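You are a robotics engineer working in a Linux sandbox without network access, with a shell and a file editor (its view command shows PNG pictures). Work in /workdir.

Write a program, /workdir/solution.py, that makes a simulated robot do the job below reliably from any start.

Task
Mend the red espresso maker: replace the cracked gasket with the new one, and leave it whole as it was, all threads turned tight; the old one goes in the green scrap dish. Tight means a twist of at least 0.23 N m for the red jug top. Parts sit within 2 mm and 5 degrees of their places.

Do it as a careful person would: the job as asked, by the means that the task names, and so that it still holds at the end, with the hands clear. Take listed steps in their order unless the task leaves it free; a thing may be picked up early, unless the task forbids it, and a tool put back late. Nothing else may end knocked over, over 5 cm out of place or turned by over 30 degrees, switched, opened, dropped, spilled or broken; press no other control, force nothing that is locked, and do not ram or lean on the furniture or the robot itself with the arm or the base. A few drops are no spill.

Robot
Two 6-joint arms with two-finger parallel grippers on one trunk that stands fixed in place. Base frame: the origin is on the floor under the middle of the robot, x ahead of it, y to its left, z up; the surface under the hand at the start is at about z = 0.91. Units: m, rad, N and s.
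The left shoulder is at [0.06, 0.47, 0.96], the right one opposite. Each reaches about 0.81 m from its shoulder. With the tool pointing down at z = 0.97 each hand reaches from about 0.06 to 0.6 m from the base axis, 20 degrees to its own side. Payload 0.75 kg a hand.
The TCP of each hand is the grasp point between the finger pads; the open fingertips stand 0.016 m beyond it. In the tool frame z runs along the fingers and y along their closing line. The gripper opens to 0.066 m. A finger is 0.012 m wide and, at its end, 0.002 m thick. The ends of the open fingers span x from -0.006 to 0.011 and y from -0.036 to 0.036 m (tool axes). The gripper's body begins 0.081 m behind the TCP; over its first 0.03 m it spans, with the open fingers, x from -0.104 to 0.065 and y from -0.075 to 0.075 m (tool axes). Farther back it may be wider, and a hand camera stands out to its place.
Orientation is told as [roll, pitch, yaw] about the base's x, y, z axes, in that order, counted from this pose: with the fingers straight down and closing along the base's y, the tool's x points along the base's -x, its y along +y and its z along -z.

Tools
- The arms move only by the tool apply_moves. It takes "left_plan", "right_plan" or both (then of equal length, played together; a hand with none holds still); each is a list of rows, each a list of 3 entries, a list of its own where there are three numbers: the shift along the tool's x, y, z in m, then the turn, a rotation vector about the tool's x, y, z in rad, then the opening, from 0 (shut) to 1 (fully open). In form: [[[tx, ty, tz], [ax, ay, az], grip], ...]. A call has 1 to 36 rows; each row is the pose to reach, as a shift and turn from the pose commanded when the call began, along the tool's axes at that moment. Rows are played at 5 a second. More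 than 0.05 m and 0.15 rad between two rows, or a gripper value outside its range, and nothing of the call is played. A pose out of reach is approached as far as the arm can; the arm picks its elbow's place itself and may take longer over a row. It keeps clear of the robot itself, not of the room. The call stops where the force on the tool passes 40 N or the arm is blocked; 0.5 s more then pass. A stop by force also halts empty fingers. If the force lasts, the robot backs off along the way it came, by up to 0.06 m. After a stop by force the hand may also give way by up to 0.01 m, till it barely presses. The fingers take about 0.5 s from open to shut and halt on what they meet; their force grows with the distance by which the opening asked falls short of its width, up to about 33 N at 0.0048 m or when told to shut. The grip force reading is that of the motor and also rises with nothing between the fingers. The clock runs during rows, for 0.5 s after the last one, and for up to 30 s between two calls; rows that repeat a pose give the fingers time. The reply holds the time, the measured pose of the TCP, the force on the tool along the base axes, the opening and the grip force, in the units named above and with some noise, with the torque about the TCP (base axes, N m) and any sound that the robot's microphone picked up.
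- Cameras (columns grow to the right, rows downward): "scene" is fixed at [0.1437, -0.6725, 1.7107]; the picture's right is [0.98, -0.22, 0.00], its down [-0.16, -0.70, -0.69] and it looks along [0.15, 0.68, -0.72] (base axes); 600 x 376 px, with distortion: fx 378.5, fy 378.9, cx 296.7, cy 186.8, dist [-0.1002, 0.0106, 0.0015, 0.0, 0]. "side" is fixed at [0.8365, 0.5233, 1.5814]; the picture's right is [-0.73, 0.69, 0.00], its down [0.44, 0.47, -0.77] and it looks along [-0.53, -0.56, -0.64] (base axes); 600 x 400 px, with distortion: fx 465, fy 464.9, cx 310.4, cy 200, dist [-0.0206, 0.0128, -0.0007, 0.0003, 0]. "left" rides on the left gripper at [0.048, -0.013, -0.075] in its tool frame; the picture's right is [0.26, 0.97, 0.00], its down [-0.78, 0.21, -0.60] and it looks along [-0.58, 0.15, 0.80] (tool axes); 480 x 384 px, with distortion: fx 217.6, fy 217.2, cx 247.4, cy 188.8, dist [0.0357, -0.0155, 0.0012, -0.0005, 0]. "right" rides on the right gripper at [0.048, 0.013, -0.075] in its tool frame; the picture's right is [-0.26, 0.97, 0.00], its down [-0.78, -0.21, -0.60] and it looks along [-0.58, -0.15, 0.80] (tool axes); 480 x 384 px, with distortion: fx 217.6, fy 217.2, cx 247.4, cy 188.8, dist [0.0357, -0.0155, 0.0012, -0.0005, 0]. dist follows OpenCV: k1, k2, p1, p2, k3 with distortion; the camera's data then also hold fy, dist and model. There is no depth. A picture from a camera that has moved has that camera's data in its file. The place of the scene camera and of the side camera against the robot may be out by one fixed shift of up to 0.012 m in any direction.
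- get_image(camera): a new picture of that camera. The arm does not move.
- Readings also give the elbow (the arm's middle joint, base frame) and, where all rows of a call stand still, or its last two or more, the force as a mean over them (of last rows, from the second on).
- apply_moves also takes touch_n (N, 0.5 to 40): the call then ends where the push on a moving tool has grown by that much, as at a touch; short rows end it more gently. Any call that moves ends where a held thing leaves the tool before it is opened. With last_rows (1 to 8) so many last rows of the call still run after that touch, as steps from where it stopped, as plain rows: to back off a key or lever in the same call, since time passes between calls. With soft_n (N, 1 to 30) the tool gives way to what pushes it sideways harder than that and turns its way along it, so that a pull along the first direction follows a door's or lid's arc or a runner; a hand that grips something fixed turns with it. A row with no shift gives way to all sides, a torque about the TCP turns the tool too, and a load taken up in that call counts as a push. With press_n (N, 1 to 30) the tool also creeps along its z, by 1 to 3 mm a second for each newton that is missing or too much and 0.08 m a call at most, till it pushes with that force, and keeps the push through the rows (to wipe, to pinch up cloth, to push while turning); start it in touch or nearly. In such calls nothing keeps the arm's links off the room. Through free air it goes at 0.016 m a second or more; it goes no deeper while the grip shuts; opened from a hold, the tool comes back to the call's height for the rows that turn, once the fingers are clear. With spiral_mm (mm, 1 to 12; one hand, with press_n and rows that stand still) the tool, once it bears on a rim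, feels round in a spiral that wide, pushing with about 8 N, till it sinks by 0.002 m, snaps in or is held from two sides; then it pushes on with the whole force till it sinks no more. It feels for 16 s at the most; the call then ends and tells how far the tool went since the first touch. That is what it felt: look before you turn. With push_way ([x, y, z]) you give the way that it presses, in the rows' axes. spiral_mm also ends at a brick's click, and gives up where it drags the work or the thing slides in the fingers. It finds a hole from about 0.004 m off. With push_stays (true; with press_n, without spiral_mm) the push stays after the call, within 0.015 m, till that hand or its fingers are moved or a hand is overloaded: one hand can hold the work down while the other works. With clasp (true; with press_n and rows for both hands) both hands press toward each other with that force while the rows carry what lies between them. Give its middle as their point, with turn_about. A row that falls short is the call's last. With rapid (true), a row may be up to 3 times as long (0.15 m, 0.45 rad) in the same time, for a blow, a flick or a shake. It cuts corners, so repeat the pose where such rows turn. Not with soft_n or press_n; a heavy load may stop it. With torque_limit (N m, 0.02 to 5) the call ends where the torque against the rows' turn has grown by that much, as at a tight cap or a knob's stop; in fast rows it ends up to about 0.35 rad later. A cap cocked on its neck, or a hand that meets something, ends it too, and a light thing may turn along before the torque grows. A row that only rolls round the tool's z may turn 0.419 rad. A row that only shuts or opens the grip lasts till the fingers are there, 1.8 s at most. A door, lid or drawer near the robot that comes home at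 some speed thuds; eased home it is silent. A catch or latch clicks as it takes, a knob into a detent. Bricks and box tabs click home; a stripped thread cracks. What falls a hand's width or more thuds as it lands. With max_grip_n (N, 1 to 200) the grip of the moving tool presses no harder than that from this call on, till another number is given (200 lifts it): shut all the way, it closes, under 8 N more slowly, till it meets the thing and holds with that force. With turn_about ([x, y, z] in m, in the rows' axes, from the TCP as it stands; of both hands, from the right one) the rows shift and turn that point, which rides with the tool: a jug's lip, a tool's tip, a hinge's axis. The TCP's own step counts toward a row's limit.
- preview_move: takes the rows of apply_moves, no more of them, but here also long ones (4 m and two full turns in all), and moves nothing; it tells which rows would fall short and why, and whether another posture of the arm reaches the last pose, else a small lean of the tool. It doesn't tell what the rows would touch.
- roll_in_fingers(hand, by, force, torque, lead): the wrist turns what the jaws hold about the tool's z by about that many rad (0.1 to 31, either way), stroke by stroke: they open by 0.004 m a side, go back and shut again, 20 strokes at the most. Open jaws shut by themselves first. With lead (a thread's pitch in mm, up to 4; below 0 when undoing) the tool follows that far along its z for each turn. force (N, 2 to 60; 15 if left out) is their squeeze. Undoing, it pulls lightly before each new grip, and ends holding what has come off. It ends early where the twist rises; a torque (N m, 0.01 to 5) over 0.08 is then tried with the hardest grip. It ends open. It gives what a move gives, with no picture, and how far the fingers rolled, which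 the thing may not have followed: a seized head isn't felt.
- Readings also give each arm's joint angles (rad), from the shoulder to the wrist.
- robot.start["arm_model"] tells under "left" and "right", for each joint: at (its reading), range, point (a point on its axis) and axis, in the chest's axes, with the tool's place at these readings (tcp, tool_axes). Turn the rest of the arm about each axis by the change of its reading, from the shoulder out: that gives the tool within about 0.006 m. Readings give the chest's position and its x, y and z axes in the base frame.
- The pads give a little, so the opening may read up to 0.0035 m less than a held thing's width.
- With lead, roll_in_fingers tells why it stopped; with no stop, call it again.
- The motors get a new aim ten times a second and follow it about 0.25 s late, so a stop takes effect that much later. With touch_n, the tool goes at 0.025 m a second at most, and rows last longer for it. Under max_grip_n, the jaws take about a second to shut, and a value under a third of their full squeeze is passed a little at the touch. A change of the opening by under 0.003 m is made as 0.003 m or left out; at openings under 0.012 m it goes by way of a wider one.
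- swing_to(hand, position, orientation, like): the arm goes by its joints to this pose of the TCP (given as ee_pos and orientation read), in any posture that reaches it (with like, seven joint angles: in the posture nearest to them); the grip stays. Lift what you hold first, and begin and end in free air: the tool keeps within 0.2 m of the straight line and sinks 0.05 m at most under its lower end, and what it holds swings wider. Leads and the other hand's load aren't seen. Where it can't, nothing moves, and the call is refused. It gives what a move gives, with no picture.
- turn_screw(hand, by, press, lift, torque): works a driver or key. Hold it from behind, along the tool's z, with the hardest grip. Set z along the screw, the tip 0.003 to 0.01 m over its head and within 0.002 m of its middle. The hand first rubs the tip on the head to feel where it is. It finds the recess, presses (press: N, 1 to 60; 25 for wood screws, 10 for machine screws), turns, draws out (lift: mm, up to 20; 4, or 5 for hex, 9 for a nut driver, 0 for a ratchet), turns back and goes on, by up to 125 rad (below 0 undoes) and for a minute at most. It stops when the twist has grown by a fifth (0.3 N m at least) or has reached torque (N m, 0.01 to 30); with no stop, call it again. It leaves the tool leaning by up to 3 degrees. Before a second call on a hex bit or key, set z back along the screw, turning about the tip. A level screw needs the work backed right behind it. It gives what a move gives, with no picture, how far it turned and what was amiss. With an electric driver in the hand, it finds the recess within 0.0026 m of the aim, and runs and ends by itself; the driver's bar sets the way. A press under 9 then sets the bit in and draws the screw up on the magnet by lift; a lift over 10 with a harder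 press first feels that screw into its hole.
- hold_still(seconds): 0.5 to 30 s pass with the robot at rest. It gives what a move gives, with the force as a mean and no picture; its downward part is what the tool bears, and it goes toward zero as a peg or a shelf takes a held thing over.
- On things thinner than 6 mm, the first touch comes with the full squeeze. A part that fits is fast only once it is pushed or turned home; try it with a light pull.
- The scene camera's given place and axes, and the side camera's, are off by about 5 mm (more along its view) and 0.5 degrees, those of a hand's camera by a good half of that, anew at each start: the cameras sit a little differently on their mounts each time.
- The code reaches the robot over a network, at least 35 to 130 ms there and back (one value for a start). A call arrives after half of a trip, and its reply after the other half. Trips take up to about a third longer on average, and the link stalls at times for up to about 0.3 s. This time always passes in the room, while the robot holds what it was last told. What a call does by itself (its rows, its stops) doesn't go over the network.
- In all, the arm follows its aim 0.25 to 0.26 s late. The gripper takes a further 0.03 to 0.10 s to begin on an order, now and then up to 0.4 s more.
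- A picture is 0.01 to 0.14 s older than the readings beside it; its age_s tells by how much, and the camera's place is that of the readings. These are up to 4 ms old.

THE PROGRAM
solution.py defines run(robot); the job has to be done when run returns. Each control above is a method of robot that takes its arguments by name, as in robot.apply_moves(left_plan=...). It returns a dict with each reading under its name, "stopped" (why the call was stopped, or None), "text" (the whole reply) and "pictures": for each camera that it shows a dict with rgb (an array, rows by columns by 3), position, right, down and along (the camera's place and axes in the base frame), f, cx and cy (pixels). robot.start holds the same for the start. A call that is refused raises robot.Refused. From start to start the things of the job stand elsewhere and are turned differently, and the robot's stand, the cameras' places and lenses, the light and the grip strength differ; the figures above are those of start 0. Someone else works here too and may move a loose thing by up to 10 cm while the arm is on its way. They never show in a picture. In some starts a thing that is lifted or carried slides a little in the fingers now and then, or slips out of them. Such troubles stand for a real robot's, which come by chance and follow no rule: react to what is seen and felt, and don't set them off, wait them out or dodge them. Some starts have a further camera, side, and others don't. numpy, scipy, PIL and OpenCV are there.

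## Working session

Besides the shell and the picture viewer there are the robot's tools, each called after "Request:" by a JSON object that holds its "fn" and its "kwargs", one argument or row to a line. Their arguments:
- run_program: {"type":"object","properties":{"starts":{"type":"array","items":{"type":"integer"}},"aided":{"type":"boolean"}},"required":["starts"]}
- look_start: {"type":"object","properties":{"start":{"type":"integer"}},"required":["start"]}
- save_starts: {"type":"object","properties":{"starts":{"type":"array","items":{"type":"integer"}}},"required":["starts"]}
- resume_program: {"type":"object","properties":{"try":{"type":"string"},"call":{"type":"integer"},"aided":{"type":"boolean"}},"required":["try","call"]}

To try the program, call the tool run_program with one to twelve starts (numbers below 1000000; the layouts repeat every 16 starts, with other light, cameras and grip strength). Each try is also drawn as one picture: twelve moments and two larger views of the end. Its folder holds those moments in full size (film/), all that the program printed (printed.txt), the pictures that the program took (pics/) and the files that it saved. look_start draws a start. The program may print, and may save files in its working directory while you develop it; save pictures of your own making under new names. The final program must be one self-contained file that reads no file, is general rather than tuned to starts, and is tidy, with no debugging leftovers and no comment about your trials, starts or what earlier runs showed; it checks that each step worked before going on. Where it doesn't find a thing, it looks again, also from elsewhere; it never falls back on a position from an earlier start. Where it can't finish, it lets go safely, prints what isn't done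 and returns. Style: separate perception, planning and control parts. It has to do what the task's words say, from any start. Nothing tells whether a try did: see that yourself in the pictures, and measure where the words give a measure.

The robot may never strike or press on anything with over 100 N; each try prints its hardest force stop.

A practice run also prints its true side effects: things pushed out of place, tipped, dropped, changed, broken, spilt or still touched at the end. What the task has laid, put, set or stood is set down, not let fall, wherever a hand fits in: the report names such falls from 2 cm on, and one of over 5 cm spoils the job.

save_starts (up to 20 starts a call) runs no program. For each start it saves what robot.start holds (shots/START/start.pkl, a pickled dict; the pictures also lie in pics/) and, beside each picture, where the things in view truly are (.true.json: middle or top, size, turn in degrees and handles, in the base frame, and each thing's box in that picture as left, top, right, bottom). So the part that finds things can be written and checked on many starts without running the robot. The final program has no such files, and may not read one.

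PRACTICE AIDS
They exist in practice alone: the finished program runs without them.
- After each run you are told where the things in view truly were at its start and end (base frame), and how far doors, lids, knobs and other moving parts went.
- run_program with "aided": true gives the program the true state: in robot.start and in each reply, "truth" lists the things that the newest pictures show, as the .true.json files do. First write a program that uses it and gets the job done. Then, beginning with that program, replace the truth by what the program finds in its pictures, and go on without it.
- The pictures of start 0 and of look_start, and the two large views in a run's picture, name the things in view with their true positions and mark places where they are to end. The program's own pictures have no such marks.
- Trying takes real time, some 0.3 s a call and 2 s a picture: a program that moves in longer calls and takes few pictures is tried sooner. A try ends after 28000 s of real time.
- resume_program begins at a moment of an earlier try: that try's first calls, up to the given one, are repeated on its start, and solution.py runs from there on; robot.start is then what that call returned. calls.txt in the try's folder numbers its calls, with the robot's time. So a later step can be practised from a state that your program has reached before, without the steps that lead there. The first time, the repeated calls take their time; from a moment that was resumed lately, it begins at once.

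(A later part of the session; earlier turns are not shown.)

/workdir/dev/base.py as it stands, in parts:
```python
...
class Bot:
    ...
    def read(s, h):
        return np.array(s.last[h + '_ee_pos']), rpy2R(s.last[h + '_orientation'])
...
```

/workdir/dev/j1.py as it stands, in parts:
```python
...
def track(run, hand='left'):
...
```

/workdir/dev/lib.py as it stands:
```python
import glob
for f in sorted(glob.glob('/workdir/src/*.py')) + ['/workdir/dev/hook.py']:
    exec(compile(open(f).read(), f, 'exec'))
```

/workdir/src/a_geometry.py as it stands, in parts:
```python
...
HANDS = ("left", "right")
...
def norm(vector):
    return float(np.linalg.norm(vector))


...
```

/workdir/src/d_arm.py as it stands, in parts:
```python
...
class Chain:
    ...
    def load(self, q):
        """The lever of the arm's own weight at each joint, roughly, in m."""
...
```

Request:
{"fn": "resume_program", "kwargs": {
  "try": "012_start0",
  "call": 152
}}

```text
start 0: the program ran to its end; ended at 276 s after 60 calls; force stops 0; side effects: none; picture: runs/017_start0/film.png
truly, at the start (base frame, m): two-cup boiler middle [0.379, 0.115, 0.939], turned -136.0 degrees; new gasket middle [0.442, -0.023, 0.932], turned -96.0 degrees; red jug top middle [0.387, 0.123, 1.013], turned -136.0 degrees; scrap top [0.485, 0.299, 0.914], turned 148.0 degrees; green scrap dish middle [0.485, 0.299, 0.919], turned 148.0 degrees; spares box middle [0.442, -0.023, 0.92], turned -96.0 degrees; kitchen scale tare button middle [0.664, 0.185, 0.929], slid to -0.0 (shut 0.0, open 0.002)
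truly, at the end (base frame, m): two-cup boiler middle [0.379, 0.119, 0.939], turned -120.0 degrees; two-cup funnel middle [0.379, 0.119, 0.944], turned -119.0 degrees; new gasket middle [0.442, -0.023, 0.932], turned -96.0 degrees; filter plate middle [0.379, 0.119, 0.974], turned -119.0 degrees; red jug top middle [0.339, 0.32, 0.963], turned 172.0 degrees; cracked gasket middle [0.379, 0.119, 0.971], turned -119.0 degrees; scrap top [0.485, 0.299, 0.914], turned 148.0 degrees; spares box middle [0.442, -0.023, 0.92], turned -96.0 degrees; green scrap dish middle [0.485, 0.299, 0.919], turned 148.0 degrees; kitchen scale tare button middle [0.664, 0.185, 0.929], slid to -0.0 (shut 0.0, open 0.002); pantry cupboard drawer middle [0.54, 0.285, 0.781], slid to 0.0 (shut 0.0, open 0.475); saucer middle [0.7, 0.05, 0.918], turned -90.0 degrees; top cutlery unit drawer middle [0.54, -0.148, 0.78], slid to 0.0 (shut 0.0, open 0.475); saucer middle [0.68, -0.09, 0.918], turned -90.0 degrees; kitchen scale middle [0.75, 0.24, 0.919], turned -90.0 degrees
truly, parts that move: kitchen scale tare button slides from 0 (shut) to 2 (open) mm: -0 at the start, -0 to -0 on the way, -0 at the end; pantry cupboard drawer slides from 0 (shut) to 475 (open) mm: 0 at the start, 0 to 0 on the way, 0 at the end; top cutlery unit drawer slides from 0 (shut) to 475 (open) mm: 0 at the start, 0 to 0 on the way, 0 at the end
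 7.8 |    4.4   -4.2    8.7    3.2    3.0    9.1 |   -2.2    1.3    4.6   -4.0   -4.8    1.3
 0.70 268.3    7.7   -2.4    6.1    8.4    9.1    9.1 |    6.3    4.2    9.1    5.1    8.4   10.1 |   -1.4    6.7    3.0   -3.3   -0.7    1.0
 0.80 269.1    8.8    0.6    8.0    9.6   10.4   10.4 |    6.3    4.6   12.4    5.4    7.0   10.1 |   -2.5    4.0    4.3   -4.2   -3.4   -0.3
 0.90 269.9    9.9    3.7   10.0   10.8   11.7   11.7 |    6.9    5.3   15.9    9.9    7.0   11.9 |   -3.0    1.6    5.9   -0.9   -4.7    0.2
 1.00 270.6   11.0    6.8   12.0   12.0   13.0   13.0 |    9.4    9.0   15.6   10.2    8.6   15.1 |   -1.6    2.2    3.6   -1.8   -4.4    2.1
 0.00 271.5    0.0  -24.1   -7.8    0.0    0.0    0.0 |    3.7   10.0    3.3    1.0    6.6    9.1 |    3.7   34.1   11.1    1.0    6.6    9.1
 0.00 272.3    0.0  -24.1   -7.8    0.0    0.0    0.0 |    2.8   10.5    0.0    1.3    6.9    9.0 |    2.8   34.6    7.8    1.3    6.9    9.0
 0.00 273.1    0.0  -24.1   -7.8    0.0    0.0    0.0 |    2.7   10.3   -0.5    1.3    6.7    9.0 |    2.7   34.4    7.3    1.3    6.7    9.0
play  273.9    0.0  -24.1   -7.8    0.0    0.0    0.0 |    2.5   10.1   -0.9    1.1    7.1    8.9 |    2.5   34.2    6.9    1.1    7.1    8.9
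play  274.7    0.0  -24.1   -7.8    0.0    0.0    0.0 |    2.5    9.5   -1.1    0.3    6.8    8.9 |    2.5   33.6    6.7    0.3    6.8    8.9
play  275.5    0.0  -24.1   -7.8    0.0    0.0    0.0 |    2.5    9.3   -1.4    0.3    6.5    8.9 |    2.5   33.4    6.3    0.3    6.5    8.9
play  276.3    0.0  -24.1   -7.8    0.0    0.0    0.0 |    2.5    9.4   -2.8    0.1    7.1    8.9 |    2.5   33.6    5.0    0.1    7.1    8.9
clock: 276.3
left_ee_pos: [0.3752, 0.1219, 1.0167]
left_orientation: [-0.112, 0.021, -0.794]
left_force: [-0.5, 0.2, -1.8]
left_mean force: [-0.76, 0.35, -1.85]
left_torque: [-0.03, 0.02, -0.02]
left_opening: 0.066
left_grasp_force: 0.1
left_joint angles: [0.787, 0.407, 0.0, 1.152, 0.112, 1.604, -0.003]
left_elbow: [0.1819, 0.3469, 1.2119]
right_ee_pos: [0.2595, -0.0189, 1.02]
right_orientation: [0.154, -1.199, 0.593]
right_force: [-0.6, 0.9, -0.9]
right_mean force: [-0.14, 0.28, -0.19]
right_torque: [0.01, -0.02, -0.02]
right_opening: 0.066
right_grasp_force: 0.1
right_joint angles: [1.375, 0.063, 0.0, 2.086, -1.778, 0.586, 2.128]
right_elbow: [0.0752, -0.3929, 1.2558]
left joints allow a turn about the tool's z of: [2.967, -2.967]
chest position: [-0.0, -0.0001, 0.96]
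chest axes: [[1.0, 0.0, 0.0], [0.0, 1.0, 0.0], [0.0, 0.0, 1.0]]
```

```bash
cd /workdir; sed -n '/^q /,$p' runs/017*/printed.txt | cut -c1-170 | head -58
```

```text
q [ 0.7849  0.3978  1.1553  0.1119  1.5972 -0.0121] sag [ 0.      0.0241  0.0078 -0.     -0.      0.    ] band [0.003  0.0229 0.0118 0.004  0.005  0.005 ]
 0.00 232.2    0.0  -24.1   -7.8    0.0    0.0    0.0 |    0.1   -1.7    0.0    0.0   -0.0    0.0 |    0.1   22.4    7.8    0.0   -0.0    0.0
 0.12 233.0    1.4  -20.2   -5.3    1.5    1.6    1.6 |    0.6   -1.8   -0.1    1.2   -0.1    0.1 |   -0.8   18.5    5.2   -0.3   -1.8   -1.5
 0.25 233.8    2.8  -16.4   -2.8    3.0    3.2    3.2 |    0.5   -1.8    0.0    1.3    3.2    0.0 |   -2.2   14.6    2.8   -1.7   -0.1   -3.2
 0.38 234.6    4.1  -12.5   -0.4    4.5    4.9    4.9 |    0.6   -1.8    3.7    1.4    2.9    0.2 |   -3.5   10.7    4.1   -3.1   -2.0   -4.7
 0.50 235.4    5.5   -8.6    2.1    6.0    6.5    6.5 |    2.1   -2.0    6.0    5.0    3.2    1.8 |   -3.4    6.6    3.9   -1.0   -3.3   -4.7
 0.62 236.2    6.9   -4.8    4.6    7.5    8.1    8.1 |    4.2    0.7    5.8    7.1    6.6    3.0 |   -2.7    5.4    1.3   -0.4   -1.6   -5.1
 0.75 237.0    8.2   -0.9    7.1    9.0    9.7    9.8 |    5.7    1.3    7.9    5.2    6.7    5.0 |   -2.5    2.2    0.9   -3.8   -3.1   -4.8
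 0.88 237.8    9.6    3.0    9.5   10.5   11.4   11.4 |    6.3    8.3   10.7    8.3   10.4    5.1 |   -3.3    5.3    1.2   -2.2   -1.0   -6.2
 1.00 238.6   11.0    6.8   12.0   12.0   13.0   13.0 |    9.4   10.5   11.3    8.1   10.3    9.0 |   -1.6    3.7   -0.7   -3.9   -2.7   -4.0
 0.90 239.4    9.9    3.7   10.0   10.8   11.7   11.7 |    9.5   10.7   12.4    8.2   13.3    9.1 |   -0.4    7.0    2.4   -2.6    1.6   -2.6
 0.80 240.2    8.8    0.6    8.0    9.6   10.4   10.4 |    9.4   12.8   10.7    8.1   15.6    8.8 |    0.6   12.2    2.7   -1.5    5.2   -1.6
 0.70 241.0    7.7   -2.4    6.1    8.4    9.1    9.1 |    9.0   12.8   11.1    8.1    6.8    8.9 |    1.3   15.3    5.0   -0.3   -2.3   -0.2
 0.60 241.8    6.6   -5.5    4.1    7.2    7.8    7.8 |    8.5   12.8   11.2    8.0    8.9    7.1 |    1.9   18.3    7.1    0.8    1.1   -0.7
 0.50 242.6    5.5   -8.6    2.1    6.0    6.5    6.5 |    6.9   12.8   11.0    8.1    8.8    5.2 |    1.4   21.4    8.9    2.1    2.3   -1.3
 0.40 243.4    4.4  -11.7    0.1    4.8    5.2    5.2 |    7.1   12.5   10.9    5.3    8.6    5.2 |    2.7   24.2   10.7    0.5    3.4   -0.0
 0.30 244.2    3.3  -14.8   -1.8    3.6    3.9    3.9 |    6.5   12.6    3.7    3.2    8.7    5.1 |    3.2   27.4    5.6   -0.4    4.8    1.2
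 0.20 245.0    2.2  -17.9   -3.8    2.4    2.6    2.6 |    3.7   12.3    3.8    2.9    4.8    2.1 |    1.5   30.2    7.6    0.5    2.2   -0.5
 0.10 245.8    1.1  -21.0   -5.8    1.2    1.3    1.3 |    2.6   13.2    0.3    3.2   -0.3    0.1 |    1.5   34.2    6.1    2.0   -1.6   -1.2
 0.00 246.6    0.0  -24.1   -7.8    0.0    0.0    0.0 |    1.0   12.9   -0.0    3.3    1.7   -0.1 |    1.0   37.0    7.8    3.3    1.7   -0.1
-0.10 247.4   -1.1  -27.2   -9.8   -1.2   -1.3   -1.3 |    0.5   12.3   -0.3    3.2    1.8   -1.9 |    1.6   39.5    9.5    4.4    3.1   -0.6
-0.20 248.2   -2.2  -30.3  -11.7   -2.4   -2.6   -2.6 |    0.2   11.9   -1.9   -1.6    1.4   -1.9 |    2.4   42.2    9.8    0.8    4.0    0.7
-0.30 249.0   -3.3  -33.4  -13.7   -3.6   -3.9   -3.9 |   -1.0    9.9   -3.2   -1.8   -0.1   -3.9 |    2.3   43.3   10.5    1.8    3.8    0.0
-0.40 249.8   -4.4  -36.5  -15.7   -4.8   -5.2   -5.2 |   -1.4    9.5   -8.3   -6.0   -0.4   -3.9 |    3.0   45.9    7.4   -1.2    4.8    1.3
-0.50 250.6   -5.5  -39.6  -17.7   -6.0   -6.5   -6.5 |   -2.3    4.7   -8.7   -5.7   -4.3   -5.0 |    3.2   44.3    9.0    0.3    2.2    1.5
-0.60 251.4   -6.6  -42.7  -19.7   -7.2   -7.8   -7.8 |   -3.6    3.5  -11.9   -9.1   -3.9   -4.9 |    3.0   46.2    7.8   -1.9    3.9    2.9
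-0.70 252.2   -7.7  -45.8  -21.6   -8.4   -9.1   -9.1 |   -4.8   -0.1  -12.1   -7.1   -4.8   -6.9 |    2.9   45.6    9.5    1.3    4.3    2.2
-0.80 253.0   -8.8  -48.9  -23.6   -9.6  -10.4  -10.4 |   -7.1   -4.8  -13.7   -7.2   -4.8   -8.8 |    1.7   44.1    9.9    2.4    5.6    1.6
-0.90 253.8   -9.9  -51.9  -25.6  -10.8  -11.7  -11.7 |   -8.9   -5.4  -17.2   -7.4   -4.9  -10.8 |    1.0   46.5    8.4    3.4    6.8    0.9
-1.00 254.6  -11.0  -55.0  -27.6  -12.0  -13.0  -13.0 |   -9.6  -13.6  -19.3   -9.0  -14.3  -11.0 |    1.4   41.5    8.3    3.0   -1.3    2.0
-0.90 255.4   -9.9  -51.9  -25.6  -10.8  -11.7  -11.7 |   -9.2  -14.3  -19.6  -10.8  -10.2  -10.9 |    0.7   37.7    6.0   -0.0    1.5    0.8
-0.80 256.2   -8.8  -48.9  -23.6   -9.6  -10.4  -10.4 |   -8.7  -14.4  -19.9  -11.3  -10.5  -10.9 |    0.1   34.4    3.7   -1.7   -0.1   -0.5
-0.70 257.0   -7.7  -45.8  -21.6   -8.4   -9.1   -9.1 |   -8.6  -15.4  -19.1  -11.3   -9.3  -10.8 |   -0.9   30.3    2.6   -2.9   -0.2   -1.7
-0.60 257.8   -6.6  -42.7  -19.7   -7.2   -7.8   -7.8 |   -9.0  -15.6  -17.1   -7.5   -9.1  -10.9 |   -2.4   27.0    2.6   -0.3   -1.3   -3.1
-0.50 258.6   -5.5  -39.6  -17.7   -6.0   -6.5   -6.5 |   -8.3  -15.5  -17.0   -7.2   -7.0  -10.7 |   -2.8   24.1    0.7   -1.2   -0.5   -4.2
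-0.40 259.4   -4.4  -36.5  -15.7   -4.8   -5.2   -5.2 |   -5.0  -16.2  -14.1   -7.1   -8.8   -6.9 |   -0.6   20.3    1.6   -2.3   -3.6   -1.7
-0.30 260.2   -3.3  -33.4  -13.7   -3.6   -3.9   -3.9 |   -4.5  -15.7  -12.3   -6.7   -5.3   -7.0 |   -1.2   17.6    1.4   -3.1   -1.4   -3.1
-0.20 261.0   -2.2  -30.3  -11.7   -2.4   -2.6   -2.6 |   -4.1  -15.6  -11.9   -6.6   -4.9   -6.9 |   -1.9   14.7   -0.2   -4.2   -2.3   -4.3
-0.10 261.8   -1.1  -27.2   -9.8   -1.2   -1.3   -1.3 |   -4.4  -15.7  -11.7   -1.7   -1.7   -6.9 |   -3.3   11.5   -2.0   -0.5   -0.4   -5.6
 0.00 262.6    0.0  -24.1   -7.8    0.0    0.0    0.0 |   -3.8  -15.6   -4.7   -2.2   -3.7   -6.9 |   -3.8    8.5    3.1   -2.2   -3.7   -6.9
 0.10 263.4    1.1  -21.0   -5.8    1.2    1.3    1.3 |   -2.6  -15.2   -3.0    1.3   -2.4   -5.0 |   -3.7    5.8    2.8    0.1   -3.7   -6.3
 0.20 264.2    2.2  -17.9   -3.8    2.4    2.6    2.6 |   -1.0  -16.0   -1.4    1.1   -2.1   -3.8 |   -3.2    1.9    2.4   -1.3   -4.7   -6.4
 0.30 265.0    3.3  -14.8   -1.8    3.6    3.9    3.9 |   -0.4  -10.3    2.3    3.2    3.1   -4.0 |   -3.7    4.5    4.1   -0.4   -0.8   -7.9
 0.40 265.9    4.4  -11.7    0.1    4.8    5.2    5.2 |    1.4   -4.7    2.0    3.5    6.9   -1.9 |   -3.0    7.0    1.9   -1.3    1.7   -7.1
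 0.50 266.6    5.5   -8.6    2.1    6.0    6.5    6.5 |    3.1   -4.5    3.9    3.4    3.4   -0.0 |   -2.4    4.2    1.7   -2.6   -3.1   -6.5
 0.60 267.5    6.6   -5.5    4.1    7.2    7.8    7.8 |    4.4   -4.2    8.7    3.2    3.0    9.1 |   -2.2    1.3    4.6   -4.0   -4.8    1.3
 0.70 268.3    7.7   -2.4    6.1    8.4    9.1    9.1 |    6.3    4.2    9.1    5.1    8.4   10.1 |   -1.4    6.7    3.0   -3.3   -0.7    1.0
 0.80 269.1    8.8    0.6    8.0    9.6   10.4   10.4 |    6.3    4.6   12.4    5.4    7.0   10.1 |   -2.5    4.0    4.3   -4.2   -3.4   -0.3
 0.90 269.9    9.9    3.7   10.0   10.8   11.7   11.7 |    6.9    5.3   15.9    9.9    7.0   11.9 |   -3.0    1.6    5.9   -0.9   -4.7    0.2
 1.00 270.6   11.0    6.8   12.0   12.0   13.0   13.0 |    9.4    9.0   15.6   10.2    8.6   15.1 |   -1.6    2.2    3.6   -1.8   -4.4    2.1
 0.00 271.5    0.0  -24.1   -7.8    0.0    0.0    0.0 |    3.7   10.0    3.3    1.0    6.6    9.1 |    3.7   34.1   11.1    1.0    6.6    9.1
 0.00 272.3    0.0  -24.1   -7.8    0.0    0.0    0.0 |    2.8   10.5    0.0    1.3    6.9    9.0 |    2.8   34.6    7.8    1.3    6.9    9.0
 0.00 273.1    0.0  -24.1   -7.8    0.0    0.0    0.0 |    2.7   10.3   -0.5    1.3    6.7    9.0 |    2.7   34.4    7.3    1.3    6.7    9.0
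play  273.9    0.0  -24.1   -7.8    0.0    0.0    0.0 |    2.5   10.1   -0.9    1.1    7.1    8.9 |    2.5   34.2    6.9    1.1    7.1    8.9
play  274.7    0.0  -24.1   -7.8    0.0    0.0    0.0 |    2.5    9.5   -1.1    0.3    6.8    8.9 |    2.5   33.6    6.7    0.3    6.8    8.9
play  275.5    0.0  -24.1   -7.8    0.0    0.0    0.0 |    2.5    9.3   -1.4    0.3    6.5    8.9 |    2.5   33.4    6.3    0.3    6.5    8.9
play  276.3    0.0  -24.1   -7.8    0.0    0.0    0.0 |    2.5    9.4   -2.8    0.1    7.1    8.9 |    2.5   33.6    5.0    0.1    7.1    8.9
clock: 276.3
```

```bash
cd /workdir; cat > dev/j2.py <<'EOF'
exec(open('/workdir/dev/j1.py').read().split("if __name__")[0])
for hand in HANDS:
  D = [[] for _ in range(6)]
  for run in ('006', '007', '008', '009', '012', '014', '016'):
    try: arm, out = track(run, hand)
    except Exception as e: print(run, e); continue
    last = None; ok = True
    for i, n, t, rows, q, r in out:
        if n == 'swing_to' and rows: ok = True
        if r['stopped'] or (rows and 'press' in r['text']): ok = False
        if ok and last is not None and len(rows) >= 2 and np.abs(rows[-1] - rows[-2]).max() < 1e-5 and r[hand + '_grasp_force'] < 1.5 and norm(r[hand + '_force']) < 13:
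            lever = arm.chain.load(q)
            for j in range(6):
                way = np.sign(rows[-1][j] - rows[max(0, len(rows) - 4)][j]) if len(rows) > 3 else np.sign(q[j] - last[j])
                if abs(q[j] - last[j]) > 0.015 and way == np.sign(q[j] - last[j]): D[j].append((lever[j], way, q[j] - rows[-1][j]))
        last = q
  for j in range(6):
    d = np.array(D[j])
    for w in (-1, 1):
        e = d[d[:, 1] == w]
        print(hand, j, w, len(e), 'lever %.3f..%.3f' % (e[:, 0].min(), e[:, 0].max()), 'lag pct', (np.percentile(e[:, 2], [10, 50, 90]) * 1000).round(1), 'fit', np.polyfit(e[:, 0], e[:, 2], 1).round(4) if j in (1, 2, 4) else '')
EOF
python dev/j2.py
```

```text
left 0 -1 3 lever 0.000..0.000 lag pct [3.  3.6 3.6] fit 
left 0 1 2 lever 0.000..0.000 lag pct [-3.5 -2.6 -1.7] fit 
left 1 -1 12 lever 0.200..0.352 lag pct [40.9 45.3 46.9] fit [ 0.1488 -0.0063]
left 1 1 5 lever 0.324..0.353 lag pct [-3.3 -1.8  4.8] fit [ 0.094  -0.0322]
left 2 -1 8 lever 0.182..0.195 lag pct [ 8.3 17.2 27.7] fit [-1.1647  0.2368]
left 2 1 20 lever 0.182..0.195 lag pct [-6.8 -3.8  7. ] fit [ 0.1009 -0.0214]
left 3 -1 2 lever -0.004..-0.004 lag pct [1.  1.1 1.3] fit Traceback (most recent call last):
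  File "/workdir/dev/j2.py", line 21, in <module>
    print(hand, j, w, len(e), 'lever %.3f..%.3f' % (e[:, 0].min(), e[:, 0].max()), 'lag pct', (np.percentile(e[:, 2], [10, 50, 90]) * 1000).round(1), 'fit', np.polyfit(e[:, 0], e[:, 2], 1).round(4) if j in (1, 2, 4) else '')
                                                    ~~~~~~~~~~~^^
    return umr_minimum(a, axis, None, out, keepdims, initial, where)
ValueError: zero-size array to reduction operation minimum which has no identity
```

```bash
cd /workdir; ls; ls src dev runs; wc -l src/*.py; cat src/a_geometry.py
```

```text
dev
pics
runs
shots
solution.py
src
start0
dev:
base.py
common.py
e1.py
e10.py
e11.py
e12.py
e13.py
e2.py
e3.py
e4.py
e5.py
e6.py
e7.py
e8.py
e9.py
h1.py
hook.py
j1.py
j2.py
k1.py
k2.py
kin.py
lay.py
lib.py
loc.py
mont.py
p1.py
p2.py
show.sh
sp.py
t1.py
t2.py
t3.py
t4.py
t5.py
t6.py
t7.py
t8.py
views.py

runs:
002_start0
003_start0
004_start0
005_start0
006_start0
007_start0
008_start0
009_start0
010_start0
011_start0
012_start0
013_start0
014_start0
015_start0
016_start0
017_start0

src:
a_geometry.py
b_counter.py
c_things.py
d_arm.py
  114 src/a_geometry.py
  293 src/b_counter.py
  214 src/c_things.py
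  277 src/d_arm.py
  898 total
import math

import cv2
import numpy as np
from scipy.ndimage import map_coordinates
from scipy.optimize import least_squares
from scipy.spatial.transform import Rotation

HANDS = ("left", "right")
UP = np.array([0.0, 0.0, 1.0])
COUNTER = 0.91
FULL_OPENING = 0.066
TOOL_DOWN = np.diag([-1.0, 1.0, -1.0])


class Trouble(Exception):
    """A step did not work and could not be made good."""


# ----------------------------------------------------------------------------
# Geometry
# ----------------------------------------------------------------------------

def turn(vector):
    return cv2.Rodrigues(np.asarray(vector, float))[0]


def turn_of(matrix):
    return Rotation.from_matrix(matrix).as_rotvec()


def squared_up(matrix):
    u, _, vt = np.linalg.svd(matrix)
    return u @ vt


def unit(vector):
    return vector / np.maximum(np.linalg.norm(vector, axis=-1, keepdims=True), 1e-12)


def norm(vector):
    return float(np.linalg.norm(vector))


def wrapped(angle):
    return (angle + math.pi) % (2 * math.pi) - math.pi


def heading(angle):
    return np.array([math.cos(angle), math.sin(angle), 0.0])


def bearing(vector):
    return math.atan2(vector[1], vector[0])


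def tool_axes(roll, pitch, yaw):
    return Rotation.from_euler("xyz", [roll, pitch, yaw]).as_matrix() @ TOOL_DOWN


def circle(radius, height, count=72):
    angle = np.linspace(0, 2 * math.pi, count, endpoint=False)
    return np.c_[radius * np.cos(angle), radius * np.sin(angle), np.full(count, height)]


def disc(radius):
    return cv2.getStructuringElement(cv2.MORPH_ELLIPSE, (2 * radius + 1, 2 * radius + 1))


class Pose:
    """A place p and axes R (as columns)."""

    def __init__(self, p, R=None):
        self.p = np.array(p, float)
        self.R = np.eye(3) if R is None else np.array(R, float)

    def __matmul__(self, other):
        return Pose(self.p + self.R @ other.p, self.R @ other.R)

    def inverse(self):
        return Pose(-self.R.T @ self.p, self.R.T)

    def outward(self, points):
        return np.asarray(points) @ self.R.T + self.p

    def inward(self, points):
        return (np.asarray(points) - self.p) @ self.R

    def shifted(self, shift):
        return Pose(self.p + shift, self.R)

    def nudged(self, step):
        return Pose(self.p + step[:3], turn(step[3:]) @ self.R)

    def step_to(self, other):
        return np.r_[other.p - self.p, turn_of(other.R @ self.R.T)]

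    def swung(self, centre, vector):
        r = turn(vector)
        return Pose(centre + r @ (self.p - centre), r @ self.R)

    @property
    def yaw(self):
        return bearing(self.R[:, 0])

    @property
    def tilt(self):
        return math.acos(min(1.0, self.R[2, 2]))


def upright(x, y, height=0.0, yaw=0.0):
    return Pose([x, y, COUNTER + height], turn(UP * yaw))
```

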